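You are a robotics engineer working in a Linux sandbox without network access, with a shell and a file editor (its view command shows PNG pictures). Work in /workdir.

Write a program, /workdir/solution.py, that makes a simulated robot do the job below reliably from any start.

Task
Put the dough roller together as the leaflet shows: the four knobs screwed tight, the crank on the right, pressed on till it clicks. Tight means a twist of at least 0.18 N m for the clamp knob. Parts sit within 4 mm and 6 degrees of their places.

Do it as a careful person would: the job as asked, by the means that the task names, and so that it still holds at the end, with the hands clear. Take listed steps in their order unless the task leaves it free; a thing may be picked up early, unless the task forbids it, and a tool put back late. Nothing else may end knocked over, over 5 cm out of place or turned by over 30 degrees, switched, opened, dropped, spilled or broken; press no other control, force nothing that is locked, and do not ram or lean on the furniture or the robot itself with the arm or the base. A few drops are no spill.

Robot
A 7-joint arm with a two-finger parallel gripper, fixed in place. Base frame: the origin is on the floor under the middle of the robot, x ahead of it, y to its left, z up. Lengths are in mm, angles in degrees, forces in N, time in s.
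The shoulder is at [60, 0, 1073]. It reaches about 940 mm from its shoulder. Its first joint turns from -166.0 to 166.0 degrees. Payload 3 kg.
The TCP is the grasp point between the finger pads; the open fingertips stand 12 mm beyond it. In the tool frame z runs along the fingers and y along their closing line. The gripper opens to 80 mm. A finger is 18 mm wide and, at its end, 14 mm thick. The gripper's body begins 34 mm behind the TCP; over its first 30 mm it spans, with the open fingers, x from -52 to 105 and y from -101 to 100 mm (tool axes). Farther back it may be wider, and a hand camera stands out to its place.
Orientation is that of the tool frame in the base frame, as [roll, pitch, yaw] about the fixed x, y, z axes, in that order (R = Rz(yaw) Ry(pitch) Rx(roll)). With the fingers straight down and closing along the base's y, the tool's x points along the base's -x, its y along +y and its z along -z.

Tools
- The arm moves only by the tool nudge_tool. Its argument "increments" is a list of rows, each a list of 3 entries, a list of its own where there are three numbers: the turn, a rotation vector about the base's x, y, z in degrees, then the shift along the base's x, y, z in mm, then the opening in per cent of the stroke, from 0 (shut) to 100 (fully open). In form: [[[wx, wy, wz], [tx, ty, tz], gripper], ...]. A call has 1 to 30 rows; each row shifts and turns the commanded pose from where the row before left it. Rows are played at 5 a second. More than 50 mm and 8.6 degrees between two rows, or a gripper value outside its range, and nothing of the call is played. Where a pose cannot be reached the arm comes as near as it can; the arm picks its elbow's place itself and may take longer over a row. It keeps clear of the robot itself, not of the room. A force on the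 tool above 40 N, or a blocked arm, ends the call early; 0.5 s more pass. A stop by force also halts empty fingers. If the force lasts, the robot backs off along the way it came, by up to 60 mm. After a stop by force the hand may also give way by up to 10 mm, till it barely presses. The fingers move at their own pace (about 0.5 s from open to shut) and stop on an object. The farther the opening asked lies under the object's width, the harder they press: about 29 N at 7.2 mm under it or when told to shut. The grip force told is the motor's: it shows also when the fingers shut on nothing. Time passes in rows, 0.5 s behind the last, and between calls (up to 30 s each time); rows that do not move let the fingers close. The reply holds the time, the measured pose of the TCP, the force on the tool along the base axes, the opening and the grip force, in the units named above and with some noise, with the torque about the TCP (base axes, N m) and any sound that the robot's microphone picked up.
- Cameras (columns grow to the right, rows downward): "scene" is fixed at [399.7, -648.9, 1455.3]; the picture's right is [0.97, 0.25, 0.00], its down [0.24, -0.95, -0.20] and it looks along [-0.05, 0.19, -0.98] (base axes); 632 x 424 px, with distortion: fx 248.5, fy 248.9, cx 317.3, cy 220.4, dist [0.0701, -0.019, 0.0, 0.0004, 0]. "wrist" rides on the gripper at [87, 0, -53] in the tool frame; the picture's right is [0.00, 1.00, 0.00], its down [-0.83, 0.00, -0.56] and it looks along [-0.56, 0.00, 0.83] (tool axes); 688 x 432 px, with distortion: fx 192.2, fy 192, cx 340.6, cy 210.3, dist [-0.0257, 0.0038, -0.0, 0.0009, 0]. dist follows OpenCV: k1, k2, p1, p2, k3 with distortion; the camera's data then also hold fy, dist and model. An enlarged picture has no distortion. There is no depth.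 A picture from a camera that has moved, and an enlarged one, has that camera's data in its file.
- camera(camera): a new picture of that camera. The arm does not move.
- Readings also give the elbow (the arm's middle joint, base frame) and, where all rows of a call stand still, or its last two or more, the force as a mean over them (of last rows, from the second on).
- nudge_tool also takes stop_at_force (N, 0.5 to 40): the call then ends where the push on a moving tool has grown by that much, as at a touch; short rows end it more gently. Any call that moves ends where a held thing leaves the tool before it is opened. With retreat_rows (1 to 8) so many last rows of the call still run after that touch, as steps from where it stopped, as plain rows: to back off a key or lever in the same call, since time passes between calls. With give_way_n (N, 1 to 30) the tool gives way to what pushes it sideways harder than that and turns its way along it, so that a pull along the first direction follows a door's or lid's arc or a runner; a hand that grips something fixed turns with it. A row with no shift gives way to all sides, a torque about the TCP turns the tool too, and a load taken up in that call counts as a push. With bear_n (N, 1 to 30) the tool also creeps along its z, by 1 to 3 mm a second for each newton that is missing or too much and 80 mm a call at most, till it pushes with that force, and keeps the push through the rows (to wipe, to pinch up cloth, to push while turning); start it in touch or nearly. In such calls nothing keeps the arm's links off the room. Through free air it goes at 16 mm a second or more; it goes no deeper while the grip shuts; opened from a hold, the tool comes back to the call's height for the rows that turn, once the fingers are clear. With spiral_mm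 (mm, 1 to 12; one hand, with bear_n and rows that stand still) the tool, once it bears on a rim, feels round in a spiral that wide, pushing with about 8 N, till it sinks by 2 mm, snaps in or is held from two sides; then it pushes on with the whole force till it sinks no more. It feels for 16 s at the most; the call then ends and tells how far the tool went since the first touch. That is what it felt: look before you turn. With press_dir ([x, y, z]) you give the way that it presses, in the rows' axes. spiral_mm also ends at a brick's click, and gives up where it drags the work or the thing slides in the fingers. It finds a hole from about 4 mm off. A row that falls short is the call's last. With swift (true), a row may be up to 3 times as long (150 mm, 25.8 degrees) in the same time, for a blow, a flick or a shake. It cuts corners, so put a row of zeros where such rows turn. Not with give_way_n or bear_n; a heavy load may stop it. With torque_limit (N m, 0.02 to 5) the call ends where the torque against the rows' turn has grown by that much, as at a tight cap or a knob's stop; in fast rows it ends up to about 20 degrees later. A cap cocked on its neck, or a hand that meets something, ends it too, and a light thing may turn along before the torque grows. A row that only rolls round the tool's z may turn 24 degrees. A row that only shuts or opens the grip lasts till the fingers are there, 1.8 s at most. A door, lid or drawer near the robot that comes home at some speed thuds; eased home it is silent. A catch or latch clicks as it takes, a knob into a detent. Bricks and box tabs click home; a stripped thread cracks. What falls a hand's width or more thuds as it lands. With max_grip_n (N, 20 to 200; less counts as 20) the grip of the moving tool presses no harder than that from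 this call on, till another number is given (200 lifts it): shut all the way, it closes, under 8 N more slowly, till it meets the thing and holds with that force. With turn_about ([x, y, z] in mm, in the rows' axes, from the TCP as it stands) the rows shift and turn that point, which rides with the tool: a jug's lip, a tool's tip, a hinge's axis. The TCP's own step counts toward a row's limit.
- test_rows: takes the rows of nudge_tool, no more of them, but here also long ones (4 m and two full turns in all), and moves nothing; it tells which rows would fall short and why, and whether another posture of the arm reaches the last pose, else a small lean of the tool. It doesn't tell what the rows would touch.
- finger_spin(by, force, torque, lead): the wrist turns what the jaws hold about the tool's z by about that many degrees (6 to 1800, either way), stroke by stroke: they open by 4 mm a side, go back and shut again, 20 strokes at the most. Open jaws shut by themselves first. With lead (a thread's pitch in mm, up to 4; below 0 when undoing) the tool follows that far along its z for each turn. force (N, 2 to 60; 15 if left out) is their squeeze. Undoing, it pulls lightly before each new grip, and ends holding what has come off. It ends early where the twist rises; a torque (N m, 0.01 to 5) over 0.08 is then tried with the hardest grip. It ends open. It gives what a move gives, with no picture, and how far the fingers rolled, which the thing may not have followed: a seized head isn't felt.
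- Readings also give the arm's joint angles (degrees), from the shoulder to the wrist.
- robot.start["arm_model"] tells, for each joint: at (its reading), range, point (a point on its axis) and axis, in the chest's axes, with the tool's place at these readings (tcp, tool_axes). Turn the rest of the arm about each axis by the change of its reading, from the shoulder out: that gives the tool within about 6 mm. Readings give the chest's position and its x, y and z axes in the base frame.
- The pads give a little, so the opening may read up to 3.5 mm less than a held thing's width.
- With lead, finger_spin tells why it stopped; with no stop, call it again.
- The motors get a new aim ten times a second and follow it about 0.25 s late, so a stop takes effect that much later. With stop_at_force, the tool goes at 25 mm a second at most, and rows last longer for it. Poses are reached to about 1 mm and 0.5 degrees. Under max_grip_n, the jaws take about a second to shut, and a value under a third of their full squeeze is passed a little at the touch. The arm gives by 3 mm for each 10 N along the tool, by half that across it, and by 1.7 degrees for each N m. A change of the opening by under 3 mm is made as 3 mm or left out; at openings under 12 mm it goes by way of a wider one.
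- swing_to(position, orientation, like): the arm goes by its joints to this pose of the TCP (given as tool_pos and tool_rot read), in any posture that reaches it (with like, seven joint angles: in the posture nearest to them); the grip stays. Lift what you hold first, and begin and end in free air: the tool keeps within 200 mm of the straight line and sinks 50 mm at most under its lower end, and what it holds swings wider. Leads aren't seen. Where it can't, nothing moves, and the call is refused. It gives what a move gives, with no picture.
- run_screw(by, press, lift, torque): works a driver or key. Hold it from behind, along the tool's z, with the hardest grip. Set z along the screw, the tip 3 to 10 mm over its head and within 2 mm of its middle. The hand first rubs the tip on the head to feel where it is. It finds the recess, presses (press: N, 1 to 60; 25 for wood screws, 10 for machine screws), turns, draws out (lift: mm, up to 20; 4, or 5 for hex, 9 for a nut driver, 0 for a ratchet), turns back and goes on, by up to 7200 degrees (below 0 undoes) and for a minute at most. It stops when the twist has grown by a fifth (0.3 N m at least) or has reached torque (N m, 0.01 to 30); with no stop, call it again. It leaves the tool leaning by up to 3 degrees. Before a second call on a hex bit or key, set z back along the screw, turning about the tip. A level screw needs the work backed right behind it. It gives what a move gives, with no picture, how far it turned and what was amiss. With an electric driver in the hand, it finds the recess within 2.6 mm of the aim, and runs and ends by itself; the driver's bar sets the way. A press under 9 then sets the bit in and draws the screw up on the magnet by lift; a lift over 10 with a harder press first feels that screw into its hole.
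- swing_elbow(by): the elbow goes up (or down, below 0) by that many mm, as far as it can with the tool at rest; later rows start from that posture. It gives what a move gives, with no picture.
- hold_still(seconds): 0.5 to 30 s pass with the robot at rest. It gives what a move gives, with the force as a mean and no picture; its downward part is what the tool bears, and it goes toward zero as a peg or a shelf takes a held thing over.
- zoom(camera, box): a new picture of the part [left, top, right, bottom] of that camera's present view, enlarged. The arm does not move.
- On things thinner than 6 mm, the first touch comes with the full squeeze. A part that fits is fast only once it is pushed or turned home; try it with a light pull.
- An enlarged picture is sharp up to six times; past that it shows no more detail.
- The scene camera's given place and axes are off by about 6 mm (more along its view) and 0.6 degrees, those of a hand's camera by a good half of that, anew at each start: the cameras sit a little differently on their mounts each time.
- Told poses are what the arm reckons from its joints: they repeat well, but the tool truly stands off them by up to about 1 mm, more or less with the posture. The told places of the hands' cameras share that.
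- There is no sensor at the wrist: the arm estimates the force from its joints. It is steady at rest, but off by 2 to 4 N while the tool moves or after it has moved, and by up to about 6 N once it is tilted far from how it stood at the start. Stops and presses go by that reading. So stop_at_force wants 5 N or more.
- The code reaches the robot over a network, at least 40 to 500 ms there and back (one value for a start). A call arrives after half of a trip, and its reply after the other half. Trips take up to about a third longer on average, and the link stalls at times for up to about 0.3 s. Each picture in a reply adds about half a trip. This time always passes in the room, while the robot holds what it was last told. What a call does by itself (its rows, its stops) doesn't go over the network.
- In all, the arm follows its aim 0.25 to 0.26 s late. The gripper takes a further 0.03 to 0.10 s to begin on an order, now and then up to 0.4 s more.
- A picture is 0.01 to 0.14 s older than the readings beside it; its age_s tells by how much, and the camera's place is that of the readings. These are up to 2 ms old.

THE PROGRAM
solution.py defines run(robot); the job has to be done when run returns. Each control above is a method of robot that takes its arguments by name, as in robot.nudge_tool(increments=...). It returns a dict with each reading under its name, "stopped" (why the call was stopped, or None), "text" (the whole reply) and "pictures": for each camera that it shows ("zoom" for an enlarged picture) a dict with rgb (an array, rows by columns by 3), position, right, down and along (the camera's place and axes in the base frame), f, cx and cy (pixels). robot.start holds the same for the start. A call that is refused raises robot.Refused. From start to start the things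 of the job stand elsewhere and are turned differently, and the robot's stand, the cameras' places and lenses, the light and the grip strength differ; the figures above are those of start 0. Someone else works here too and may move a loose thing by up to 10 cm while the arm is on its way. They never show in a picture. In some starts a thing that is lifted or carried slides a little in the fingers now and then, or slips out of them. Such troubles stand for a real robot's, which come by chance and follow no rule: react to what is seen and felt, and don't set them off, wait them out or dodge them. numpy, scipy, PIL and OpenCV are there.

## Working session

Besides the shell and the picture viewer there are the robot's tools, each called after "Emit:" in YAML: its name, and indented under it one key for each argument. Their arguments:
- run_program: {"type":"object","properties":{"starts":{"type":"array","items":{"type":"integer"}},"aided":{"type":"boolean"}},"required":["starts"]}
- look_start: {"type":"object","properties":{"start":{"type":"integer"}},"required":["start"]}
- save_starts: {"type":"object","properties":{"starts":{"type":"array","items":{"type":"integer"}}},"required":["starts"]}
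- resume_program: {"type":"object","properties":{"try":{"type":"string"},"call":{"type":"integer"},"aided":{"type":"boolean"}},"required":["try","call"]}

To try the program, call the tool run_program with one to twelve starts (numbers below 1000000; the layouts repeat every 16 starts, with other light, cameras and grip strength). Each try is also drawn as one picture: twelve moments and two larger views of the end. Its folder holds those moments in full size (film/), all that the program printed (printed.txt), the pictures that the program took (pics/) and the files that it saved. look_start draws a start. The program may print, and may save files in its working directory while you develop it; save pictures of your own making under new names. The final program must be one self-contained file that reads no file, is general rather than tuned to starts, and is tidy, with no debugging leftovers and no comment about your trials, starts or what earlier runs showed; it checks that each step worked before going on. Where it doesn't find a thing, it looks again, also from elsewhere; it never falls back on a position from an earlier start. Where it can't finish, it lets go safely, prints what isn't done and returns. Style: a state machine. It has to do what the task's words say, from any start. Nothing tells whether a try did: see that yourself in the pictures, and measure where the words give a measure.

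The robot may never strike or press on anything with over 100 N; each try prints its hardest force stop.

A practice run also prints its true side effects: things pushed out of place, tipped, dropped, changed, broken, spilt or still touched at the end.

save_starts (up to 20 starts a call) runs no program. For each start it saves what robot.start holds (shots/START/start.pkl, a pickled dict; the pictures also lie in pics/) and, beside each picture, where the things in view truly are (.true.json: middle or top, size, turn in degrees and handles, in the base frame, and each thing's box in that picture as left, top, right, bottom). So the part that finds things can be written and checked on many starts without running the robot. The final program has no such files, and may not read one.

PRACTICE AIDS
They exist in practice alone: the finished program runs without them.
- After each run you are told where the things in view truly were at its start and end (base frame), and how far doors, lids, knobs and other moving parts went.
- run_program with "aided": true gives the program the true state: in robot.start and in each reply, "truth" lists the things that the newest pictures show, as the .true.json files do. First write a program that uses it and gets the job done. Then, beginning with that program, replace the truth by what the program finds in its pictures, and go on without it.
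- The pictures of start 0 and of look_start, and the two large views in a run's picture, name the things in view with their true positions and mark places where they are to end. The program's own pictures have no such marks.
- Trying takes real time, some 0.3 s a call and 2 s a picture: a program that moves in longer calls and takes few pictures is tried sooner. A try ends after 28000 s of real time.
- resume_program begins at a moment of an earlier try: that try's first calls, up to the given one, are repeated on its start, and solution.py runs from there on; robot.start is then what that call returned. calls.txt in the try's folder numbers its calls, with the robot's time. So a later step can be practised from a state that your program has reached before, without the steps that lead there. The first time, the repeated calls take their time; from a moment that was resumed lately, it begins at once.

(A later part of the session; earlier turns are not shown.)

```bash
cd /workdir && cat src/e_arm.py src/f_scene.py
```

```text
# --------------------------------------------------------------------------
# The arm
# --------------------------------------------------------------------------

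UPPER_ARM, FOREARM = np.array([82.5, 0, 316]), np.array([-82.5, 0, 384])
WRIST_TO_TCP = np.array([-88.0, 0, 207])
STROKE = 80.0
STILL = (np.zeros(3), np.zeros(3))      # a row that doesn't move


def pointing_down(yaw, tilt=0.0):
    """Tool axes with the camera looking towards yaw; tilt lifts the camera and draws the fingers back."""
    return turn(Z, yaw) @ np.diag([-1.0, 1, -1]) @ turn(Y, tilt)


class Arm:
    def __init__(self, robot):
        self.robot = robot
        model = robot.start["arm_model"]
        self.shoulder = np.add(robot.start["chest position"], model["point"][0])
        self.limits = np.array(model["range"])
        self.lens, self.correction = robot.start["pictures"]["wrist"], np.eye(4)
        self.wait(0.5)
        self.aim, self.opening = self.tool, self.width
        self.mount = inv(self.tool) @ camera_pose(self.whole_picture("wrist"))

    def take(self, reply):
        self.reply = reply
        self.tool = pose(reply["tool_pos"], Rotation.from_euler("xyz", reply["tool_rot"], degrees=True).as_matrix())
        self.joints, self.width = np.array(reply["joint angles"]), reply["gripper_width"]
        return not reply["stopped"]

    def azimuth(self, p):
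        return heading(p - self.shoulder)

    def links(self, q):
        """The wrist's middle and the tool's pose at these joint angles."""
        R = turn(Z, q[0]) @ turn(Y, q[1]) @ turn(Z, q[2])
        elbow = self.shoulder + R @ UPPER_ARM
        R = R @ turn(Y, q[3])
        wrist = elbow + R @ FOREARM
        R = R @ turn(Z, q[4]) @ turn(Y, q[5])
        return wrist, pose(wrist + R @ WRIST_TO_TCP, R @ turn(Z, q[6]))

    def posture(self, T, near=None):
        """Easy joint angles for a tool pose and how awkward they are, or (None, inf) if out of reach."""
        q7 = np.radians(np.tile(np.arange(self.limits[6, 0] + 6, self.limits[6, 1] - 5, 4.0), 2))
        branch = np.repeat([1, -1], len(q7) // 2)
        c, s, z6 = np.cos(q7)[:, None], np.sin(q7)[:, None], T[:3, 2]
        x6, y6 = c * T[:3, 0] - s * T[:3, 1], s * T[:3, 0] + c * T[:3, 1]
        d = T[:3, 3] - WRIST_TO_TCP[2] * z6 - WRIST_TO_TCP[0] * x6 - self.shoulder
        a, b = np.linalg.norm(UPPER_ARM), np.linalg.norm(FOREARM)
        bend = ((d * d).sum(1) - a * a - b * b) / (2 * a * b)
        if bend.min() > 0.98:
            return None, np.inf
        q4 = np.arccos(np.clip(bend, -1, 1)) + np.radians(angle_between(UPPER_ARM, FOREARM))
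        c, s = np.cos(q4), np.sin(q4)
        vx = c * UPPER_ARM[0] - s * UPPER_ARM[2] + FOREARM[0]
        vz = s * UPPER_ARM[0] + c * UPPER_ARM[2] + FOREARM[2]
        dx, dz = (d * x6).sum(1), d @ z6
        lean = vz / np.hypot(dx, dz)
        q6 = np.arctan2(-dx, dz) + branch * np.arccos(np.clip(lean, -1, 1))
        z4 = np.cos(q6)[:, None] * z6 - np.sin(q6)[:, None] * x6
        x4 = (d - vz[:, None] * z4) / vx[:, None]
        y4 = np.cross(z4, x4)
        q5 = np.arctan2(-(y6 * x4).sum(1), (y6 * y4).sum(1))
        z3 = c[:, None] * z4 - s[:, None] * x4
        ahead = np.where((z3[:, :2] * d[:, :2]).sum(1) >= 0, 1, -1)
        q1, q2 = np.arctan2(ahead * z3[:, 1], ahead * z3[:, 0]), ahead * np.arccos(np.clip(z3[:, 2], -1, 1))
        y2 = np.c_[-np.sin(q1), np.cos(q1), 0 * q1]
        q3 = np.arctan2((np.cross(y2, y4) * z3).sum(1), (y2 * y4).sum(1))
        q = np.degrees(np.c_[q1, q2, q3, q4, q5, (q6 + np.pi / 2) % (2 * np.pi) - np.pi / 2, q7])
        room = np.minimum(q - self.limits[:, 0], self.limits[:, 1] - q)
        room[:, 3] = np.minimum(room[:, 3], q[:, 3] - 33)
        cost = (np.clip(1 - room / 25, 0, None) ** 2).sum(1) * 3 + (q[:, 2] / 70) ** 2 + (q[:, 4] / 120) ** 2
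        cost[(bend > 0.98) | (np.abs(lean) > 1) | (room.min(1) < 5) | (y4[:, 2] ** 2 > 0.6)] = np.inf
        best = np.argmin(cost if near is None else cost + (((q - near) / 40) ** 2).sum(1))
        return (q[best], cost[best]) if np.isfinite(cost[best]) else (None, np.inf)

    def wait(self, seconds):
        self.take(self.robot.hold_still(seconds=seconds))

    def play(self, steps, **options):
        """Plays rows of (turn, shift); true if nothing stopped them."""
        stroke = float(np.clip(self.opening / STROKE * 100, 0, 100))
        rows = [[list(map(float, spin)), list(map(float, shift)), stroke] for spin, shift in steps]
        done = self.take(self.robot.nudge_tool(increments=rows, **options))
        start = self.aim
        for spin, shift in steps:
            self.aim = moved(self.aim, np.r_[shift, np.radians(spin)])
        way = self.aim[:3, 3] - start[:3, 3]
        if not done and "row's line" in self.reply["stopped"] and way.any():
            got = (self.tool[:3, 3] - start[:3, 3]) @ way / (way @ way)
            self.aim = moved(start, got * difference(self.aim, start))
        elif not done or options.keys() & {"give_way_n", "bear_n"}:
            self.aim = self.tool
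        return done

    def line(self, T, step=40.0, rest=1, **options):
        """Goes straight to T, by so many mm a row."""
        d = difference(T, self.aim)
        shift, spin = d[:3], np.degrees(d[3:])
        count = int(np.clip(np.ceil(max(np.linalg.norm(shift) / step, np.linalg.norm(spin) / 7)), 1, 30 - rest))
        return self.play([(spin / count, shift / count)] * count + [STILL] * rest, **options)

    def glide(self, T, force, step=4.0):
        """Goes straight to T until a touch; after the first third it makes up for how far it has strayed sideways."""
        way = T[:3, 3] - self.aim[:3, 3]
        if np.linalg.norm(way) > 6:
            if not self.line(shifted(T, -0.65 * way), step, stop_at_force=force):
                return False
            error = self.aim[:3, 3] - self.tool[:3, 3]
            log("  strayed", error, apart(self.aim, self.tool)[1])  # dbg
            T = shifted(T, np.clip(error - unit(way) * (error @ unit(way)), -1, 1))
        return self.line(T, step, stop_at_force=force)

    def swing(self, T, q):
        """Goes to T by the joints; where that is refused, along the same way in rows."""
        angles = Rotation.from_matrix(T[:3, :3]).as_euler("xyz", degrees=True)
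        try:
            done = self.take(self.robot.swing_to(position=T[:3, 3].tolist(), orientation=angles.tolist(),
                                                 like=q.tolist()))
        except self.robot.Refused:
            log("swing refused")  # dbg
            way = [self.links(between)[1] for between in self.joint_path(self.joints, q, 25)[1:-1]]
            return all(self.line(between, rest=0) for between in [*way, T])
        self.aim = T if done else self.tool
        return done

    @staticmethod
    def joint_path(start, end, step):
        span = np.abs((end - start) * (2, 2, 2, 2, 1, 1, 0.7)).max()
        return np.linspace(start, end, int(span / step) + 2)

    def grip(self, opening):
        self.opening = min(opening, STROKE)
        self.play([STILL] * 2)

    def spin(self, **order):
        done = self.take(self.robot.finger_spin(**order))
        self.aim, self.opening = self.tool, self.width
        return done

    def heard(self, *sounds):
        return any(sound in line for line in self.reply["text"].splitlines() if line.startswith("heard")
                   for sound in sounds)

    def whole_picture(self, camera):
        rows, columns = self.robot.start["pictures"][camera]["rgb"].shape[:2]
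        return self.robot.zoom(camera=camera, box=[0, 0, columns, rows])["pictures"]["zoom"]

    def look(self, P=None, margin=12.0, held=()):
        """An enlarged picture from the hand's camera that takes in the points P."""
        size = np.array(self.lens["rgb"].shape[1::-1])
        lo, hi = 0 * size, size
        if P is not None:
            q = apply(inv(self.tool @ self.mount @ self.correction), P)
            depth = np.maximum(q[:, 2:], 20)
            uv = self.lens["f"] * q[:, :2] / depth
            uv *= 1 + self.lens["dist"][0] * np.minimum((uv ** 2).sum(1, keepdims=True) / self.lens["f"] ** 2, 4)
            uv += (self.lens["cx"], self.lens["cy"])
            pad = margin * self.lens["f"] / depth
            lo, hi = np.clip((uv - pad).min(0), 0, size), np.clip((uv + pad).max(0), 0, size)
        half = size / 2 * np.clip(((hi - lo) / size).max(), 1 / 6, 1)
        centre = np.clip((lo + hi) / 2, half, size - half)
        box = np.clip(np.round(np.r_[centre - half, centre + half]), 0, np.r_[size, size])
        picture = self.robot.zoom(camera="wrist", box=box.astype(int).tolist())["pictures"]["zoom"]
        tool = camera_pose(picture) @ inv(self.mount)
        riders = [Thing(make_hand(round(self.width)), np.eye(4)), *held]
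        return View(picture, self.correction, tool, [Thing(shape, tool @ T) for shape, T in riders])


# --------------------------------------------------------------------------
# What is known about the table
# --------------------------------------------------------------------------

Sighting = namedtuple("Sighting", "thing support")


def flat(mm, degrees, height=0.3):
    """The stiffness of something that stands flat on the table."""
    return stiffness_of((mm, mm, height, 0.002, 0.002, degrees))


def appraise(shape, starts, views, stiffness, others, reaches=(4, 3, 2, 1.2, 0.8, 0.8), least=0.4):
    """The best of the fits from several starts."""
    poses = [fit(shape, T, views, stiffness, others, reaches) for T in starts]
    return max((Sighting(Thing(shape, T), edge_support(shape, T, views, others, least)) for T in poses),
               key=lambda sighting: sighting.support.merit if sighting.support.views else -np.inf)


def with_twins(thing):
    return [thing.pose] + [thing.pose @ twin for twin in thing.shape.twins]


def sight_frame(view, levels, table=None):
    """What may be the frame in a view, the best first."""
    clues = Clues(view, np.mean(levels), table)
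    found = [appraise(FRAME, [T], [view], flat(15, 5, 15), (), (8, 6, 5, 4, 3, 2, 1.5, 1))
             for blob in clues.blobs(RED, np.mean(levels), 4000) for _, T in clues.match(FRAME, blob, levels)
             if clues.likeness(FRAME, T)[0] > 0.4]
    return sorted((s for s in found if s.support.views), key=lambda s: -s.support.share)


def table_colour(views, frame):
    P = apply(frame, [(x, y, 0) for x in range(-100, 101, 10) for y in (-110, -100, 100, 110)])
    spots = [sample(log_colour(view.rgb), view.project(P)[0][None])[0][view.shows(P, [Thing(FRAME, frame)])]
             for view in views]
    return np.median(np.vstack(spots), axis=0)


def rough_calibration(views, frame, table):
    """The frame's pose and the camera's offset that explain where the views show the frame."""
    A, b, yaws = [np.c_[0 * np.eye(3), 0.1 * np.eye(3)], np.c_[0.05 * np.eye(3), 0 * np.eye(3)]], [0 * X] * 2, [0]
    for view in views:
        for thing, support in sight_frame(view, frame[2, 3] + np.array([-12, 0, 12]), table)[:1]:
            d = difference(thing.pose, frame)
            if support.share > 0.45 and np.linalg.norm(d[:3]) < 60 and abs(d[5]) < 0.2:
                A.append(np.c_[np.eye(3), -view.cam[:3, :3]])
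                b.append(d[:3])
                yaws.append(d[5])
    solution = np.linalg.lstsq(np.vstack(A), np.concatenate(b), rcond=None)[0]
    return moved(frame, np.r_[solution[:3], 0, 0, np.median(yaws)]), pose(solution[3:])


class Scene:
    def __init__(self, frame, table):
        self.frame, self.table = frame, table
        self.fitted = []        # parts on the frame, in the frame's axes
        self.loose = []         # parts that lie about
        self.around = {}        # board, cradle and leaflet by their shapes

    @property
    def level(self):
        return self.frame[2, 3]

    def machine(self):
        return [Thing(FRAME, self.frame)] + [Thing(shape, self.frame @ T) for shape, T in self.fitted]

    def everything(self, but=None):
        return [t for t in [*self.machine(), *self.loose, *self.around.values()] if t is not but]

    def standing(self, but=None):
        """The things that can hide a part."""
        return [t for t in self.everything(but) if t.shape not in (BOARD, CRADLE)]

    def free_seats(self, shape):
        taken = [T[:3, 3] for other, T in self.fitted if other is shape]
        return [seat for seat in JOINTS[shape].seats if all(np.linalg.norm(seat - p) > 20 for p in taken)]

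    def missing(self, shape):
        return len(self.free_seats(shape)) - sum(t.shape is shape for t in self.loose)

    def forget(self, thing):
        self.loose = [t for t in self.loose if t is not thing]

    def near_frame(self, p):
        return np.linalg.norm(p[:2] - self.frame[:2, 3]) < 700

    def find_large(self, shape, views, least):
        """Looks for the board or the leaflet."""
        others = self.standing(self.around.get(shape))
        guesses = []
        for view in views:
            clues = Clues(view, self.level, self.table, others)
            guesses += [(score * (view.project(T[:3, 3])[1] / view.f) ** 2, T)
                        for blob in clues.blobs(shape.colour, self.level, least)
                        for score, T in clues.match(shape, blob, [self.level])
                        if self.near_frame(T[:3, 3]) and not overlap(Thing(shape, T), others[0], 10)]
        starts = [T for _, T in sorted(guesses, key=lambda guess: -guess[0])[:6]]
        if starts:
            thing, support = appraise(shape, starts, views, flat(15, 6), others, (14, 12, 9, 6, 4, 3, 2, 1), 0.25)
            thing, support = appraise(shape, with_twins(thing), views, flat(4, 2), others, least=0.25)
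            log("  large", shape.name, thing.pose, support, truly(thing))  # dbg
            if support.share > 0.25:
                self.around[shape] = thing

    def note_cradle(self):
        """The cradle lies under the rollers."""
        poses = [t.pose for t in self.loose if t.shape in ROLLERS]
        if poses and CRADLE not in self.around:
            x, y, _ = np.mean([T[:3, 3] for T in poses], axis=0)
            self.around[CRADLE] = Thing(CRADLE, pose((x, y, self.level), turn(Z, heading(poses[0][:3, 0]))))

    def judge(self, shape, T, views, others):
        """Fits a loose part from a guess and from its look-alikes."""
        stiffness = stiffness_of((5, 5, 1.5, 3, 3, 8) if shape in ROLLERS else (5, 5, 4, 6, 6, 8))
        first = appraise(shape, [T], views, stiffness, others)
        if first.support.share < 0.3 or (shape is CRANK and first.support.share > 0.8):
            return first
        return appraise(shape, with_twins(first.thing), views, stiffness, others)

    def accept(self, sightings, clues):
        """Adds the sightings that the pictures bear out, the best first."""
        added = []
        for thing, support in sorted(sightings, key=lambda s: -s.support.merit):
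            looks = np.array([c.likeness(*thing) for c in clues])
            colour = looks[:, 0] @ looks[:, 1] / (looks[:, 1].sum() + 1e-6)
            sure = support.share + 0.3 * colour > (0.66 if support.views > 1 else 0.78)
            if (sure and self.missing(thing.shape) > 0 and lowest(thing) > self.level - 7
                    and not any(overlap(thing, other) for other in self.standing())):
                log("  seen", thing.shape.name, thing.pose, support, colour, truly(thing))  # dbg
                self.loose.append(thing)
                added.append(thing)
        for c in clues:
            c.erase(added)
        return added

    def review(self, views):
        """Measures the loose parts anew that the views show, drops those that are gone, looks for the missing."""
        shown = [t for t in self.loose if edge_support(*t, views, self.standing(t), 0.7).views]
        again = [self.judge(*t, views, self.standing(t)) for t in shown]
        for thing in shown:
            self.forget(thing)
        clues = [Clues(view, self.level, self.table, self.standing()) for view in views]
        self.accept(again, clues)
        for group in ((TALL, TOP, KNOB), ROLLERS, (CRANK,)):
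            for c in clues:
                while self.accept([s for shape in group if self.missing(shape) > 0
                                   for s in self.discover(shape, c, views)], clues):
                    pass
        self.note_cradle()
        if BOARD in self.around:
            board, support = appraise(BOARD, with_twins(self.around[BOARD]), views, flat(1.5, 0.7),
                                      self.standing(), least=0.05)
            if support.share > 0.45:
                self.around[BOARD] = board

    def discover(self, shape, clues, views):
        """Sightings of a shape wherever a view shows its colour."""
        height = self.level + 20
        return [self.judge(shape, T, views, self.standing())
                for blob in clues.blobs(shape.colour, height, 1200 if shape in ROLLERS else 70)
                if len(blob) < 0.3 * clues.maps[0].size and self.near_frame(clues.view.on_plane(blob.mean(0), height)[0])
                for _, T in clues.match(shape, blob, [self.level + 5])[:3]
                if np.all(np.array(clues.likeness(shape, T)) > (-0.3 if shape is TALL else 0.1, 0.4))]
```

```bash
cd /workdir && cat src/g_plan.py src/h_pilot.py
```

```text
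# --------------------------------------------------------------------------
# Planning: how to take a part, fit it or put it down, and where to look from
# --------------------------------------------------------------------------

MAX_LEAN = 62.0                     # of the fingers, from the vertical
LEAST_ROOM, AMPLE_ROOM = 1.5, 25.0
APPROACH = 65.0                     # the hand comes in straight over this distance
STANDOFF = 9.0                      # a part is lined up this far from where it enters
SIGHT = unit([-0.3, 0, 1])          # a line of sight that passes the fingers, in tool axes

Grasp = namedtuple("Grasp", "grip opening")
Insertion = namedtuple("Insertion", "seat depth")       # the part's pose in the frame; how far out it is let go


def cheapest(options, refine, tries):
    """The best of (cost, option) pairs as (cost, result); refine(option) gives a further cost and the result."""
    best = (np.inf, None)
    for cost, option in sorted(options, key=lambda pair: pair[0])[:tries]:
        if cost > best[0] - 0.3:
            break
        extra, result = refine(option)
        if cost + extra < best[0]:
            best = (cost + extra, result)
    return best


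def crowding(room):
    return np.inf if room < LEAST_ROOM else max(0, 5 - room) ** 2 / 6


def drawn_back(T, mm):
    return shifted(T, -mm * T[:3, 2])


def hand_at(T, opening):
    return Thing(make_hand(round(min(opening, STROKE)), True), T)


def share_seen(thing, eye, others):
    """How much of a thing's outline the other things leave in view."""
    E = thing.shape.outline(apply(inv(thing.pose), eye))
    hidden = np.zeros(len(E), bool)
    for shape, T in others:
        hidden |= shape.hides(apply(inv(T), eye), apply(inv(T) @ thing.pose, E[:, :3]), 0.0)
    return 1 - E[hidden, 6].sum() / E[:, 6].sum()


class Planner:
    def __init__(self, arm, scene):
        self.arm, self.scene = arm, scene

    def effort(self, T):
        """How awkward a tool pose is for the arm."""
        lean = angle_between(T[:3, 2], -Z)
        return np.inf if lean > MAX_LEAN else (lean / 35) ** 2 + (T[2, 1] / 0.4) ** 2 + self.arm.posture(T)[1]

    def room(self, things, far, but=None):
        """How far things are from the table and all that is on it, or far if that is less."""
        others = self.scene.everything(but)
        for thing in things:
            far = gap(thing, others, min(far, lowest(thing) - self.scene.level))
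        return far

    def way_in(self, T, opening, but=None):
        """The room that the open hand has at T and on its way there."""
        return self.room([hand_at(drawn_back(T, mm), opening) for mm in (0, 18, 40, APPROACH)], 6.0, but)

    def grasp(self, thing, use, failed=()):
        """The best way to take a loose part; use(held, width) tells what it costs to go on from there."""
        floor = max(self.scene.level, lowest(thing))

        def refine(grip):
            T, held = thing.pose @ grip.tool, Thing(thing.shape, inv(grip.tool))
            ways = []
            for opening in sorted({min(grip.width + spare, STROKE) for spare in (20, 12, 7)}, reverse=True):
                hand = hand_at(T, opening)
                room = gap(hand, [thing], min(6.0, lowest(hand) - floor + 1))
                if room > LEAST_ROOM:
                    room = min(room, self.way_in(T, opening, thing) - 0.5)
                ways.append((crowding(room), opening))
                if room > 4:
                    break
            cost, opening = min(ways, key=lambda way: way[0])
            if np.isfinite(cost):
                fingers = Thing(make_hand(round(grip.width)), np.eye(4))
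                cost += 3 * (1 - share_seen(held, self.arm.mount[:3, 3], [fingers])) ** 2 + use(held, grip.width)[0]
            return cost, Grasp(grip, opening)

        options = []
        for grip in grips_of(thing.shape):
            T = thing.pose @ grip.tool
            if T[2, 2] < -0.4 and lowest(hand_at(T, grip.width + 7)) > floor + LEAST_ROOM:
                again = sum(np.all(np.less(apart(T, other), (10, 25))) for other in failed)
                options.append((grip.cost + self.effort(T) + 2 * again, grip))
        return cheapest([pair for pair in options if np.isfinite(pair[0])], refine, 500)

    def tool_for(self, seat, held, out):
        """The tool's pose that holds a part so many mm out of its seat."""
        return self.scene.frame @ shifted(seat, out * JOINTS[held.shape].way) @ inv(held.pose)

    def insertion(self, held, width, seats=None):
        """The best way to bring a held part to a free seat."""
        joint = JOINTS[held.shape]

        def refine(seat):
            if self.arm.posture(self.tool_for(seat, held, joint.mouth + STANDOFF))[0] is None:
                return np.inf, None
            best = (np.inf, None)
            for early in np.arange(0, joint.early + 1, 3):
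                if early / 15 < best[0]:
                    T = self.tool_for(seat, held, joint.stop + early)
                    room = self.way_in(T, width + 8)
                    if room > LEAST_ROOM:
                        room = self.room([hand_at(self.tool_for(seat, held, joint.mouth), width)], room)
                    best = min(best, (early / 15 + crowding(room), Insertion(seat, joint.stop + early)),
                               key=lambda pair: pair[0])
            return best

        options = []
        for seat in (pose(p, R) for p in seats or self.scene.free_seats(held.shape) for R in joint.turns):
            T = self.tool_for(seat, held, joint.stop)
            if T[2, 2] < -0.4:
                topples = 2 * max(0, seat[2, 0]) if held.shape is CRANK else 0
                options.append((self.effort(T) + topples, seat))
        return cheapest([pair for pair in options if np.isfinite(pair[0])], refine, 12)

    def free_spots(self, size):
        """Places on the board, or on the table between the things, with so much room all round."""
        scene, spots = self.scene, []
        ground = [scene.machine()[0], *scene.around.values()]
        hull = cv2.convexHull(np.float32([c[:2] for thing in ground for c in corners(thing)]))
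        P = scene.frame[:3, 3] + np.mgrid[-440:441:20, -440:441:20, 0:1].reshape(3, -1).T
        P = P[[cv2.pointPolygonTest(hull, (p[0], p[1]), True) > size for p in P.tolist()]]

        def clear(P, things):
            return np.all([shape.distance(apply(inv(T), P + 8 * Z)) > size for shape, T in things], axis=0)

        spots += list(P[clear(P, scene.everything())])
        if BOARD in scene.around:
            P = apply(scene.around[BOARD].pose, np.mgrid[-105 + size:60 - size:15, -125 + size:125 - size:15,
                                                         BOARD_H:BOARD_H + 1].reshape(3, -1).T)
            spots += list(P[clear(P, scene.standing())])
        return spots

    def attitudes(self, held):
        """The tilts of the tool at which a held part can be let go on a level place, with their costs."""
        found = []
        for rank, (axis, angle, slack) in enumerate(STANDS[held.shape]):
            off, tilt = min((abs(angle_between(pointing_down(0, tilt) @ held.pose[:3, :3] @ axis, Z) - angle)
                             + abs(tilt) / 50, tilt) for tilt in np.arange(-55, 56, 2.5))
            if off < slack:
                found.append((2 * rank + off / slack + (tilt / 45) ** 2, tilt))
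        return found

    def easing(self, held, width):
        """The cost of putting a held part down, wherever that may be."""
        return min(self.attitudes(held), default=(np.inf, None))

    def resting(self, held, width):
        """The tool's pose that puts a held part down where it is easy to take again."""
        def refine(T):
            return crowding(self.way_in(T, width + 8)), T

        spots = self.free_spots(held.shape.radius + 12)
        spots.sort(key=lambda p: abs(np.linalg.norm((p - self.arm.shoulder)[:2]) - 520))
        options = []
        for (cost, tilt), spot, yaw in itertools.product(self.attitudes(held), spots[:40:4], range(0, 360, 45)):
            T = pose(R=pointing_down(self.arm.azimuth(spot) + yaw, tilt))
            part = Thing(held.shape, T @ held.pose)
            T[:3, 3] = spot - (*middle(part)[:2], lowest(part))
            options.append((cost + self.effort(T), T))
        return cheapest([pair for pair in options if np.isfinite(pair[0])], refine, 150)

    def view_pose(self, target, yaw, tilt, distance):
        """A tool pose from which the camera sees the target; yaw counts from the way out from the robot."""
        R = pointing_down(self.arm.azimuth(target) + yaw, tilt)
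        return pose(target - R @ (SIGHT * distance + self.arm.mount[:3, 3]), R)

    def vantages(self, thing, distance, riders, avoid=()):
        """Two tool poses with a free view of a thing from different sides; riders(T) is the hand with its load."""
        target, places = middle(thing), []
        others = [t for t in self.scene.standing() if np.linalg.norm(middle(t) - target) > 8]
        for yaw, tilt in itertools.product(range(-135, 181, 45), (-15, 5, 25)):
            for farther in (0, 50, 100):
                T = self.view_pose(target, yaw, tilt, distance + farther)
                q, cost = self.arm.posture(T)
                if q is not None and self.room(riders(T, q), AMPLE_ROOM) >= AMPLE_ROOM:
                    cost += farther / 60 + 8 * (1 - share_seen(thing, (T @ self.arm.mount)[:3, 3], others))
                    cost += sum(np.all(np.less(apart(T, other), (60, 15))) for other in avoid)
                    places.append((cost, T, q, T[:3, :3] @ SIGHT))
                    break

        def pair_cost(pair):
            (a, _, qa, first), (b, _, qb, second) = pair
            travel = np.abs(qa - self.arm.joints).max() + np.abs(qb - qa).max()
            return a + b + travel / 150 + (max(0, 45 - angle_between(first, second)) / 10) ** 2

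        return [place[1] for place in min(itertools.permutations(places, 2), key=pair_cost, default=places)]


# --------------------------------------------------------------------------
# Moving about the table
# --------------------------------------------------------------------------

class Setback(Exception):
    """A step didn't work."""


class Pilot:
    """Moves the hand and its load without touching anything, and looks at things."""

    def __init__(self, arm, scene):
        self.arm, self.scene, self.plan = arm, scene, Planner(arm, scene)
        self.held, self.width = None, 0.0       # the load in the tool's axes, and how wide it is where it is held
        self.lost = None                        # where a part was last known to be
        self.visited = []                       # vantages taken for the present part

    def load(self):
        return [self.held] if self.held else []

    def riders(self, T, q=None):
        """What moves with the tool, if that stands at T and the joints at q."""
        things = [hand_at(T, self.arm.width)] + [Thing(shape, T @ inside) for shape, inside in self.load()]
        return things if q is None else things + [Thing(WRIST, pose(self.arm.links(q)[0]))]

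    def holding(self):
        return self.arm.width > max(self.width - 6, self.width / 6)

    def check_load(self):
        if self.held and not self.holding():
            self.lost, self.held = self.riders(self.arm.tool)[1], None
            raise Setback(f"the {self.lost.shape.name} has slipped out of the fingers")

    def ensure(self, done):
        """To be called on each move through free air."""
        self.check_load()
        if not done:
            raise Setback(f"a move was stopped: {self.arm.reply['stopped']}")

    def route(self, T):
        """The lowest swing to T that is free: its start and end, raised as needed, and the joints at its end."""
        arm, routes = self.arm, []
        goal = arm.posture(T)[0]
        for rise in (0, 40, 80, 130, 190, 260, 340) if goal is not None else ():
            height = min(arm.tool[2, 3], T[2, 3]) + rise
            start, end = (shifted(U, max(0, height - U[2, 3]) * Z) for U in (arm.tool, T))
            first = arm.posture(start, arm.joints)[0] if height > arm.tool[2, 3] else arm.joints
            last = arm.posture(end, goal)[0]
            if first is not None and last is not None:
                room = AMPLE_ROOM
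                for q in arm.joint_path(first, last, 5):
                    room = self.plan.room(self.riders(arm.links(q)[1], q), room)
                routes.append((room, start, end, last))
                if room >= AMPLE_ROOM:
                    break
        room, *route = max(routes, key=lambda r: r[0], default=(0,))
        if room < 8:
            raise Setback("there is no free way")
        return route

    def travel(self, T):
        arm = self.arm
        if np.any(np.greater(apart(T, arm.tool), (30, 6))):
            start, end, q = self.route(T)
            log("  route up", start[2, 3] - arm.tool[2, 3], "down", end[2, 3] - T[2, 3], "to", T)  # dbg
            if start[2, 3] > arm.tool[2, 3] + 1:
                self.ensure(arm.line(start, rest=0))
            self.ensure(arm.swing(end, q))
        self.ensure(arm.line(T, step=25.0))

    def back_off(self, far=APPROACH):
        """Draws the hand out of a tight place by the freest way."""
        T = self.arm.tool
        way = max((-T[:3, 2], Z, unit(Z - T[:3, 2])), key=lambda way: round(
            self.plan.room([thing for mm in (8, 16, 28, 45) for thing in self.riders(shifted(T, mm * way))], 3.0)))
        self.ensure(self.arm.line(shifted(T, far * way), step=10.0, rest=0))

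    def look(self, thing, margin):
        return self.arm.look(corners(thing), margin, self.load())

    def look_round(self, thing, distance, margin):
        """Two views of a thing from different sides."""
        views = []
        for T in self.plan.vantages(thing, distance, self.riders, self.visited):
            self.travel(T)
            self.visited.append(T)
            views.append(self.look(thing, margin))
        if not views:
            raise Setback(f"there is no view of the {thing.shape.name}")
        return views

    def station(self, aside, tilt):
        """Goes high above the table, so many mm to the side of the frame; gives the line that it overlooks."""
        arm, ahead = self.arm, self.scene.frame[:3, 3] - self.arm.shoulder
        radius = np.linalg.norm(ahead[:2])
        yaw = heading(ahead) + np.degrees(aside / radius)
        R, out = pointing_down(yaw, tilt), turn(Z, yaw) @ X
        under = np.r_[arm.shoulder[:2], self.scene.level] + radius * out
        self.travel(pose(under + 30 * out + 390 * Z - R @ arm.mount[:3, 3], R))
        return under + np.outer((-200, 360), out)

    def overview(self, asides):
        """Views of the whole table, from the nearer end to the other."""
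        if np.cross(self.scene.frame[:3, 3] - self.arm.shoulder, self.arm.tool[:3, 3] - self.arm.shoulder)[2] > 0:
            asides = asides[::-1]
        return [self.arm.look(self.station(aside, 10), 0, self.load()) for aside in asides]

    def circle_frame(self):
        """Views of the frame from all round."""
        frame, views = self.scene.machine()[0], []
        for yaw, tilt in ((90, 15), (90, -20), (0, -25), (-90, -20), (-90, 15)):
            T = self.plan.view_pose(frame.pose[:3, 3] + 50 * Z, yaw, tilt, 280)
            q = self.arm.posture(T)[0]
            if q is not None and self.plan.room(self.riders(T, q), AMPLE_ROOM) > 10:
                self.travel(T)
                views.append(self.look(frame, 30))
        return views

    def measure_load(self, view):
        """Finds how the part sits in the fingers; it may have slid or turned between them."""
        shape, tool = self.held.shape, view.tool
        (x, y, z), tcp, T = tool[:3, :3].T, tool[:3, 3], tool @ self.held.pose
        wobble = 4 if shape is CRANK else 0.8
        stiffness = stiffness_of((3, 0.5, 3, wobble, 7, wobble), tool[:3, :3], tcp - T[:3, 3])
        view.cover, others = view.cover[:1], self.scene.standing()
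        slid = [shifted(about(tcp, turn(y, angle)) @ T, slide) for angle in (0, -7, 7, -15, 15)
                for slide in (0 * z, 5 * z, -4 * x, 4 * x)]
        same, other = (appraise(shape, starts, [view], stiffness, others, least=0.15) for starts in (slid[:1], slid))
        thing, support = other if other.support.share > same.support.share + 0.04 else same
        log("  in hand", same.support, other.support, "moved", difference(inv(tool) @ thing.pose, self.held.pose) * np.repeat((1, 57.3), 3), "w", self.arm.width, truly(thing))  # dbg
        view.cover.append(thing)
        if support.share < 0.25:
            shot("hand", view, [thing])  # dbg
            raise Setback(f"the {shape.name} isn't seen in the fingers")
        self.held = Thing(shape, inv(tool) @ thing.pose)

    def let_go(self):
        self.arm.grip(self.width + 8)
        part, self.held = self.riders(self.arm.tool)[1], None
        return part
```

```bash
cd /workdir && cat src/i_job.py src/z_debug.py
```

```text
# --------------------------------------------------------------------------
# The job
# --------------------------------------------------------------------------

TOUCH = 9.0                 # N at which a careful move stops
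CLICK_FORCE = 28.0
TIGHT = 0.26                # N m asked of a knob, with a reserve over the 0.18 that it needs
THREAD_PITCH = 1.25
MAX_SETBACKS = 10           # for one part
STATIONS = (-340, -170, 0, 170, 340)


class Job:
    """A state machine. Each state does one step, checks it and returns the next state, or raises a Setback."""

    def __init__(self, robot):
        self.robot, self.arm = robot, Arm(robot)
        self.scene = self.pilot = self.plan = None
        self.shape = None           # the kind of part that is to be fitted next
        self.part = None            # the one that was chosen
        self.grasp = self.insertion = None
        self.views = []             # of the chosen part
        self.failed = []            # tool poses at which taking it didn't work
        self.slack = []             # knobs that are on their studs but not tight yet
        self.setbacks = self.regrips = 0

    def run(self):
        state = self.find_frame
        while state:
            log("STATE", state.__name__, self.arm.reply["t"], cpu())  # dbg
            try:
                state = state()
            except (Setback, self.robot.Refused) as setback:
                print(f"Setback: {setback}")
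                log("SETBACK", setback)  # dbg
                self.setbacks += 1
                if state == self.give_up:
                    break
                state = self.recover if self.scene and self.setbacks < MAX_SETBACKS else self.give_up
        print(self.report())

    def report(self):
        if not self.scene:
            return "Not done: the frame wasn't found."
        open_steps = [f"{len(self.scene.free_seats(shape))} x {shape.name} to fit"
                      for shape in JOINTS if self.scene.free_seats(shape)]
        open_steps += [f"{len(self.slack)} x knob to tighten"] * bool(self.slack)
        return "Not done: " + ", ".join(open_steps) + "." if open_steps else "The dough roller is assembled."

    # ---- finding things

    def find_frame(self):
        """Looks down at where the scene camera suggests the frame, else along an arc around the robot."""
        arm = self.arm
        levels = arm.shoulder[2] + np.arange(-420, -170, 40)
        spots = [s.thing.pose[:3, 3] for s in sight_frame(View(arm.whole_picture("scene")), levels)[:2]]
        spots += [arm.shoulder + 540 * turn(Z, arm.azimuth(arm.tool[:3, 3]) + angle) @ X
                  for angle in (0, 40, 80, -40, -80)]
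        height = max(arm.tool[2, 3], arm.shoulder[2])
        for spot in spots:
            T = pose((*spot[:2], height), pointing_down(arm.azimuth(spot), 15))
            q = arm.posture(T)[0]
            if q is not None and arm.swing(T, q):
                view = arm.look()
                for frame, support in sight_frame(view, levels)[:1]:
                    log("frame", frame.pose, support, truly(frame))  # dbg
                    if support.share > 0.4:
                        self.scene = Scene(frame.pose, table_colour([view], frame.pose))
                        self.pilot = Pilot(arm, self.scene)
                        self.plan = self.pilot.plan
                        return self.survey
        return self.give_up

    def survey(self):
        """Finds the leaflet, measures the frame and the camera's mount, and then finds the parts."""
        arm, scene, pilot = self.arm, self.scene, self.pilot
        for aside in (0, 170, -170):
            pilot.station(aside, -25)
            scene.find_large(LEAFLET, [arm.look(), View(arm.whole_picture("scene"))], 15000)
            if LEAFLET in scene.around:
                break
        far, near = pilot.overview(STATIONS), pilot.circle_frame()
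        frame, correction = rough_calibration(near, scene.frame, scene.table)
        frame, correction = calibrate(near + far, frame, arm.correction @ correction)
        support = edge_support(FRAME, frame, near)
        log("calibrated", frame, correction, support, truly(Thing(FRAME, frame)))  # dbg
        if support.share < 0.5 or support.views < 2:
            self.setbacks += 3
            return self.find_frame if self.setbacks < MAX_SETBACKS else self.give_up
        scene.frame, scene.table, arm.correction = frame, table_colour(near, frame), correction
        scene.review(far)
        scene.find_large(BOARD, far, 12000)
        for k, view in enumerate(far): shot("far", view, scene.everything())  # dbg
        return self.next_step

    def next_step(self):
        if self.slack:
            return self.tighten
        self.shape = next((shape for shape in JOINTS if self.scene.free_seats(shape)), None)
        if not self.shape:
            return self.final_check
        return self.choose if self.candidates() else self.search

    def candidates(self):
        return [thing for thing in self.scene.loose if thing.shape is self.shape]

    def search(self):
        """Looks where the part was last known to be, then over the whole table, then around the larger things."""
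        scene, pilot = self.scene, self.pilot
        looks = [lambda: pilot.overview(STATIONS), pilot.circle_frame,
                 *(functools.partial(pilot.look_round, scene.around[shape], 300, 60)
                   for shape in (BOARD, CRADLE) if shape in scene.around),
                 lambda: pilot.overview((-560, -450, -255, -85, 85, 255, 450, 560))]
        if pilot.lost:
            below = Thing(pilot.lost.shape, shifted(pilot.lost.pose, (scene.level - lowest(pilot.lost)) * Z))
            looks.insert(0, lambda: pilot.look_round(below, 300, 130))
        for look in looks:
            views = look()
            scene.review(views)
            for view in views: shot("search", view, scene.everything())  # dbg
            if self.candidates():
                return self.choose
        self.setbacks += 3
        raise Setback(f"no {self.shape.name} is to be seen")

    def choose(self):
        """Takes a close look at the freest part of the kind needed, and plans how to take it."""
        scene, plan = self.scene, self.plan

        def promise(thing):
            tried = sum(np.linalg.norm(T[:3, 3] - middle(thing)) < 45 for T in self.failed)
            return gap(thing, scene.standing(thing), 30.0) - 40 * tried

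        self.pilot.lost = rough = max(self.candidates(), key=promise)
        self.views = self.pilot.look_round(rough, 210, 55)
        scene.review(self.views)
        for view in self.views: shot("near", view, scene.everything())  # dbg
        self.part = min(self.candidates(), key=lambda t: np.linalg.norm(middle(t) - middle(rough)), default=None)
        if not self.part or np.linalg.norm(middle(self.part) - middle(rough)) > 25:
            raise Setback(f"the {self.shape.name} isn't where it was seen")
        cost, self.grasp = plan.grasp(self.part, plan.insertion, self.failed)
        if not self.grasp and self.regrips < 4:
            cost, self.grasp = plan.grasp(self.part, plan.easing, self.failed)
        if not self.grasp:
            self.failed.append(self.part.pose)
            raise Setback(f"there is no way to take the {self.shape.name}")
        log("  grasp", cost, self.grasp.grip.tool, self.grasp.grip.width, self.grasp.opening)  # dbg
        return self.pick

    # ---- taking a part

    def pick(self):
        arm, scene, pilot = self.arm, self.scene, self.pilot
        (shape, seen), (grip, opening) = self.part, self.grasp
        arm.grip(opening)
        pilot.travel(drawn_back(seen @ grip.tool, APPROACH))
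        view, others = pilot.look(self.part, 15), scene.standing(self.part)
        now, support = appraise(shape, [seen], [view], stiffness_of((2, 2, 1, 2, 2, 3)), others, least=0.15)
        log("  last look", support, apart(now.pose, seen), truly(self.part))  # dbg
        shot("last", view, [self.part])  # dbg
        if support.share < 0.3 or np.linalg.norm(middle(now) - middle(self.part)) > 3:
            raise Setback(f"the {shape.name} has moved")
        T = fit(shape, seen, [view, *self.views], stiffness_of((1, 1, 1, 1, 1, 1)), others, (1.2, 0.8)) @ grip.tool
        self.failed.append(T)
        pilot.ensure(arm.line(drawn_back(T, 30), step=20.0, rest=0))
        arm.glide(T, TOUCH)
        off = apply(inv(T), arm.tool[:3, 3])
        if np.linalg.norm(off) > 3:
            raise Setback(f"the fingers met something at the {shape.name}")
        arm.grip(0)
        log("  gripped", off, arm.width, "of", grip.width)  # dbg
        if not -4 < arm.width - grip.width < 2.5:
            arm.grip(opening)
            raise Setback(f"the fingers didn't close on the {shape.name}")
        scene.forget(self.part)
        pilot.held, pilot.width = Thing(shape, shifted(inv(grip.tool), -off * (1, 0, 1))), grip.width
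        return self.lift

    def lift(self):
        arm, pilot = self.arm, self.pilot
        start = arm.aim
        pilot.ensure(arm.line(shifted(start, 20 * Z), step=5.0, rest=0, stop_at_force=20))
        pilot.ensure(arm.line(shifted(start, 60 * Z), step=15.0))
        return self.carry

    def carry(self):
        """Sees how the part sits in the fingers, and brings it near its place."""
        arm, pilot, plan = self.arm, self.pilot, self.plan
        view = pilot.look(pilot.riders(arm.tool)[1], 15)
        pilot.measure_load(view)
        shot("held", view, view.cover[1:])  # dbg
        cost, self.insertion = plan.insertion(pilot.held, pilot.width)
        if not self.insertion:
            return self.put_down
        log("  insertion", cost, *self.insertion)  # dbg
        out = JOINTS[self.shape].mouth + STANDOFF
        pilot.travel(plan.tool_for(self.insertion.seat, pilot.held, out + 10))
        return self.align

    def put_down(self):
        """Puts the part down in a free place, so that it can be taken in another way."""
        arm, pilot = self.arm, self.pilot
        self.regrips += 1
        for _ in range(2):
            T = self.plan.resting(pilot.held, pilot.width)[1]
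            if T is None:
                raise Setback(f"there is no place to put the {self.shape.name} down")
            pilot.travel(shifted(T, 35 * Z))
            before = pilot.held
            pilot.measure_load(pilot.look(pilot.riders(arm.tool)[1], 15))
            if apart(pilot.held.pose, before.pose)[1] < 4:
                break
        arm.line(shifted(arm.aim, -40 * Z), step=3.0, stop_at_force=6)
        pilot.check_load()
        self.scene.loose.append(pilot.let_go())
        pilot.back_off()
        return self.next_step

    # ---- fitting it

    def align(self):
        """Lines the part up with its place, looking at both until they agree."""
        arm, scene, pilot, plan = self.arm, self.scene, self.pilot, self.plan
        joint = JOINTS[self.shape]
        for _ in range(5):
            seat = self.insertion.seat
            pilot.travel(plan.tool_for(seat, pilot.held, joint.mouth + STANDOFF))
            part = pilot.riders(arm.tool)[1]
            view = arm.look(np.vstack([corners(part), apply(scene.frame, seat[:3, 3])]), 25, pilot.load())
            pilot.measure_load(view)
            frame, support = appraise(FRAME, [scene.frame], [view], flat(0.6, 0.2, 0.3), scene.standing()[1:],
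                                      (2, 1.5, 1, 0.8), least=0.0)
            log("  frame", support, difference(frame.pose, scene.frame)[:3])  # dbg
            shot("align", view, [*scene.machine(), view.cover[1]])  # dbg
            if support.share < 0.2:
                return self.refind_frame
            self.insertion = plan.insertion(pilot.held, pilot.width, [seat[:3, 3]])[1]
            if not self.insertion:
                raise Setback(f"the {self.shape.name} has turned in the fingers")
            mm, degrees = apart(plan.tool_for(self.insertion.seat, pilot.held, joint.mouth + STANDOFF), arm.tool)
            if mm < 2.5 and degrees < 2:
                return self.insert
        raise Setback(f"the {self.shape.name} doesn't stay still in the fingers")

    def how_far_out(self):
        seat = self.scene.frame @ self.insertion.seat
        way = self.scene.frame[:3, :3] @ JOINTS[self.shape].way
        return ((self.arm.tool @ self.pilot.held.pose)[:3, 3] - seat[:3, 3]) @ way

    def insert(self):
        arm, pilot, joint = self.arm, self.pilot, JOINTS[self.shape]
        seat, depth = self.insertion
        tool_at = functools.partial(self.plan.tool_for, seat, pilot.held)
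        pilot.ensure(arm.line(tool_at(joint.mouth + STANDOFF), rest=0))
        arm.glide(tool_at(max(joint.mouth - 8, depth - 2.5)), TOUCH, step=2.0)
        pilot.check_load()
        log("  entered", self.how_far_out() - joint.mouth, arm.reply["contact_force"], arm.reply["stopped"])  # dbg
        if arm.reply["stopped"] and self.how_far_out() > joint.mouth - 4 and self.shape is not KNOB:
            self.withdraw(f"the {self.shape.name} didn't go in")
        if self.shape is KNOB:
            return self.try_thread
        if self.shape is CRANK:
            return self.click_on
        arm.line(shifted(arm.aim, (depth - 1.5 - self.how_far_out()) * Z), step=5.0, stop_at_force=TOUCH + 3)
        pilot.check_load()
        log("  down", self.how_far_out(), "of", depth, arm.reply["contact_force"], arm.reply["stopped"])  # dbg
        if self.shape in ROLLERS and self.how_far_out() > 3.5:
            self.withdraw(f"the {self.shape.name} didn't sink into its bearings")
        return self.release

    def withdraw(self, reason):
        """Takes the part back out of its place and calls that a setback."""
        joint = JOINTS[self.shape]
        far = joint.mouth + STANDOFF - self.how_far_out()
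        self.arm.line(shifted(self.arm.tool, far * self.scene.frame[:3, :3] @ joint.way), step=4.0)
        self.pilot.check_load()
        raise Setback(reason)

    def holds_on(self):
        """Tries with a light pull whether the part is fast."""
        arm, start = self.arm, self.arm.tool
        way = self.scene.frame[:3, :3] @ JOINTS[self.shape].way
        arm.aim = start
        arm.line(shifted(start, 6 * way), step=1.0, stop_at_force=7)
        fast = bool(arm.reply["stopped"])
        log("  pull", fast, (arm.tool - start)[:3, 3] @ way, arm.reply["contact_force"])  # dbg
        if fast:
            arm.line(start, rest=0)
        self.pilot.check_load()
        return fast

    def try_thread(self):
        joint = JOINTS[KNOB]
        out = self.how_far_out()
        if out > joint.mouth + 2.5 or not self.ease() or not self.holds_on():
            self.withdraw("the knob didn't catch the thread")
        self.pilot.let_go()
        self.slack.append(self.insertion.seat[:3, 3])
        self.scene.fitted.append(Thing(KNOB, shifted(self.insertion.seat, joint.stop * Z)))
        return self.tighten

    def ease(self):
        return True

    def click_on(self):
        arm = self.arm
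        way = self.scene.frame[:3, :3] @ JOINTS[CRANK].way
        for _ in range(6):
            free = arm.line(shifted(arm.aim, -4 * way), step=2.0, stop_at_force=CLICK_FORCE)
            log("  push", self.how_far_out(), arm.reply["contact_force"], arm.reply["stopped"], arm.heard("snap", "click"))  # dbg
            if arm.heard("snap", "click"):
                return self.release
            self.pilot.check_load()
            if not free or np.dot(arm.reply["contact_force"], way) > CLICK_FORCE:
                break
        self.withdraw("the crank didn't click")

    def release(self):
        part = self.pilot.lost = self.pilot.let_go()
        self.scene.loose.append(part)
        try:
            self.pilot.back_off()
        finally:
            self.scene.forget(part)
        return self.check

    def examine(self, shape, seat, views):
        """A part at or near its seat: the sighting and its offset in the frame's axes."""
        scene, joint = self.scene, JOINTS[shape]
        others = [thing for thing in scene.standing() if thing.shape is not shape
                  or np.linalg.norm(thing.pose[:3, 3] - apply(scene.frame, seat[:3, 3])) > 20]
        if shape is CRANK:
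            starts = [pose(seat[:3, 3], R) for R in joint.turns]
        elif shape in ROLLERS:
            starts = [seat] + [shifted(seat, (0, y, 6)) for y in (-14, -7, 7, 14)]
        else:
            starts = [shifted(seat, out * Z) for out in np.arange(0, joint.mouth + 3, 3.5)]
        stiffness = stiffness_of((2, 2, 3, 10 if shape is CRANK else 3, 2, 2), scene.frame[:3, :3])
        sighting = appraise(shape, [scene.frame @ T for T in starts], views, stiffness, others, least=0.2)
        T = inv(scene.frame) @ sighting.thing.pose
        axis = (X if shape in ROLLERS else Z)
        log("  examined", shape.name, sighting.support, T[:3, 3] - seat[:3, 3], angle_between(T[:3, :3] @ axis, seat[:3, :3] @ axis), truly(sighting.thing))  # dbg
        for view in views: shot("check", view, [*others, sighting.thing])  # dbg
        return sighting, T[:3, 3] - seat[:3, 3], angle_between(T[:3, :3] @ axis, seat[:3, :3] @ axis)

    def check(self):
        """Looks whether the part sits in its place."""
        scene, seat = self.scene, self.insertion.seat
        expected = Thing(self.shape, scene.frame @ shifted(seat, self.insertion.depth * JOINTS[self.shape].way))
        scene.loose.append(expected)
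        try:
            views = self.pilot.look_round(expected, 210, 40)
        finally:
            scene.forget(expected)
        (self.part, support), off, degrees = self.examine(self.shape, seat, views)
        if support.share < 0.35:
            raise Setback(f"the {self.shape.name} isn't in its place")
        if np.all(np.abs(off) < (3.5, 2.5, 2.5)) and degrees < 5:
            return self.done(inv(scene.frame) @ self.part.pose if self.shape is CRANK else seat)
        if self.shape in (TALL, TOP) and np.linalg.norm(off[:2]) < 4 and self.regrips < 3:
            return self.press
        scene.loose.append(self.part)
        raise Setback(f"the {self.shape.name} sits badly")

    def done(self, seat):
        if seat is not None:
            self.scene.fitted.append(Thing(self.shape, seat))
        self.setbacks = self.regrips = 0
        self.failed, self.pilot.visited, self.pilot.lost = [], [], None
        return self.next_step

    def press(self):
        """Pushes a block that sticks on the studs home with the shut fingertips."""
        arm, scene, pilot = self.arm, self.scene, self.pilot
        self.regrips += 1
        seat = self.insertion.seat[:3, 3]
        tip = apply(scene.frame, seat + (4 * np.sign(seat[0]), 0, self.shape.bounds[1, 2] + 12))
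        T = min((pose(tip, pointing_down(heading(scene.frame[:3, 1]) + yaw)) for yaw in (0, 180)),
                key=self.plan.effort)
        above = self.part.pose[2, 3] - apply(scene.frame, seat)[2] + 15
        arm.grip(0)
        scene.loose.append(self.part)
        try:
            pilot.travel(shifted(T, above * Z))
        finally:
            scene.forget(self.part)
        arm.line(shifted(T, -2 * Z), step=3.0, stop_at_force=15)
        pilot.ensure(arm.line(shifted(T, (above + 40) * Z), step=20.0, rest=0))
        self.insertion = self.insertion._replace(depth=0)
        return self.check

    def tighten(self):
        """Takes the knob squarely from above and screws it down until the twist is reached twice."""
        arm, scene, pilot = self.arm, self.scene, self.pilot
        self.shape, seat = KNOB, self.slack[0]
        index = min(range(len(scene.fitted)), key=lambda k: np.linalg.norm(scene.fitted[k].pose[:3, 3] - seat))
        point = apply(scene.frame, scene.fitted[index].pose[:3, 3] + 6 * Z)
        T = min((pose(point, pointing_down(heading(-arm.tool[:3, 0]) + yaw)) for yaw in range(0, 360, 30)),
                key=lambda T: self.plan.effort(T) + apart(T, arm.tool)[1] / 20)
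        if np.any(np.greater(apart(T, arm.tool), (5, 6))):
            pilot.back_off()
            arm.grip(38)
            pilot.travel(drawn_back(T, 40))
        if not arm.glide(T, TOUCH):
            raise Setback("the fingers met something at the knob")
        reached = 0
        for _ in range(5):
            arm.spin(by=1800 if not reached else 90, force=20, torque=TIGHT - 0.03 * reached, lead=THREAD_PITCH)
            log("  spun", arm.reply.get("fingers rolled"), arm.tool[2, 3] - point[2], arm.reply["stopped"], [l for l in arm.reply["text"].splitlines() if "heard" in l])  # dbg
            reached = reached + 1 if "twist" in (arm.reply["stopped"] or "") else 0
            if reached == 2:
                break
        pilot.ensure(arm.line(drawn_back(arm.tool, 45), step=15.0, rest=0))
        views = pilot.look_round(scene.machine()[index + 1], 190, 30)
        (knob, support), off, _ = self.examine(KNOB, pose(seat), views)
        if support.share < 0.3:
            pilot.lost = scene.machine()[index + 1]
            del scene.fitted[index], self.slack[0]
            raise Setback("the knob isn't on its stud")
        scene.fitted[index] = Thing(KNOB, pose(seat + max(0, off[2]) * Z))
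        if reached < 2 or off[2] > 2:
            raise Setback("the knob isn't tight")
        del self.slack[0]
        return self.done(None)

    # ---- the end, good or bad

    def refind_frame(self):
        """Measures the frame anew after it wasn't seen where it should be."""
        scene, pilot = self.scene, self.pilot
        raise Setback("the frame isn't where it was")

    def final_check(self):
        self.pilot.station(0, 10)
        return None

    def recover(self):
        """Gets clear after a setback and takes the work up again."""
        pilot = self.pilot
        self.arm.aim = self.arm.tool
        pilot.check_load()
        if pilot.held:
            pilot.ensure(self.arm.line(shifted(self.arm.tool, 15 * Z), step=5.0))
            return self.put_down if self.setbacks % 4 == 0 else self.carry
        if self.plan.room(pilot.riders(self.arm.tool), AMPLE_ROOM) < AMPLE_ROOM:
            pilot.back_off()
        return self.next_step if BOARD in self.scene.around or self.scene.loose or self.scene.fitted else self.survey

    def give_up(self):
        """Puts down what it holds and takes the hand away."""
        if self.pilot:
            self.arm.aim = self.arm.tool
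            if self.pilot.held and self.pilot.holding():
                self.put_down()
            self.pilot.held = None
            self.pilot.back_off()
            self.pilot.station(0, 10)
        return None


def run(robot):
    Job(robot).run()


def log(*items):  # dbg
    def text(x):  # dbg
        if isinstance(x, Support): return "s%.2f/m%.0f/n%d" % x  # dbg
        if isinstance(x, np.ndarray) and x.shape == (4, 4): return "[%.1f %.1f %.1f | %.1f %.1f %.1f]" % (*x[:3, 3], *Rotation.from_matrix(x[:3, :3]).as_euler("xyz", degrees=True))  # dbg
        if isinstance(x, (np.ndarray, list, tuple)): return "(" + " ".join(map(text, x)) + ")"  # dbg
        return "%.2f" % x if isinstance(x, (float, np.floating)) else str(x)  # dbg
    LOG.append(" ".join(map(text, items)))  # dbg
    if ECHO: print(LOG[-1], file=ECHO[0], flush=True)  # dbg
LOG, ECHO = [], []  # dbg
def cpu():  # dbg
    import time  # dbg
    return "cpu %.0f wall %.0f" % (time.process_time() - T0[0], time.time() - T0[1])  # dbg
import time; T0 = (time.process_time(), time.time())  # dbg
TRUTH, SHOTS = [[]], [0]  # dbg
NAMES = {"frame": "roller frame", "tall block": "tall bearing block", "top block": "top bearing block", "knob": "clamp knob", "board": "parts board"}  # dbg
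def truly(thing):  # dbg
    c = apply(thing.pose, {"frame": (0, 0, 72), "drive roller": (9, 0, 0), "crank": (27, 0, 36), "board": (0, 0, 11), "leaflet": (0, 0, 133)}.get(thing.shape.name, (0, 0, 0)))  # dbg
    L = [c - x["centre"] for x in TRUTH[0] if x["name"] == NAMES.get(thing.shape.name, thing.shape.name)]  # dbg
    return "err(%.1f %.1f %.1f)" % tuple(min(L, key=np.linalg.norm)) if L else ""  # dbg
def shot(tag, view, things):  # dbg
    if not ECHO: return  # dbg
    im = view.rgb[..., ::-1].copy()  # dbg
    for t in things:  # dbg
        if t.shape is CRADLE: continue  # dbg
        for uv in Edges(view, *t, [o for o in things if o is not t and o.shape not in (BOARD, CRADLE)]).uv if not any(t is c for c in view.cover) else view.project(apply(t.pose, t.shape.outline(apply(inv(t.pose), view.eye))[:, :3]))[0]:  # dbg
            cv2.circle(im, tuple(np.round(np.clip(uv, -99, 999) * 16).astype(int)), 12, (0, 255, 0), -1, cv2.LINE_AA, 4)  # dbg
    SHOTS[0] += 1; cv2.imwrite("s%03d_%s.jpg" % (SHOTS[0], tag), im); log("    shot", SHOTS[0], tag)  # dbg
def run(robot, plain=run):  # dbg
    class Tap:  # dbg
        start, Refused = robot.start, robot.Refused  # dbg
        def __getattr__(self, name):  # dbg
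            def call(**kw):  # dbg
                reply = getattr(robot, name)(**kw)  # dbg
                t = reply.get("truth")  # dbg
                if t and reply.get("pictures"): TRUTH[0] = t.get("things", t) if isinstance(t, dict) else t  # dbg
                for l in reply["text"].splitlines():  # dbg
                    if l.startswith("heard"): log("  HEARD", l)  # dbg
                return reply  # dbg
            return call  # dbg
    ECHO.append(open("log.txt", "w"))  # dbg
    plain(Tap())  # dbg
    print(cpu())  # dbg
```

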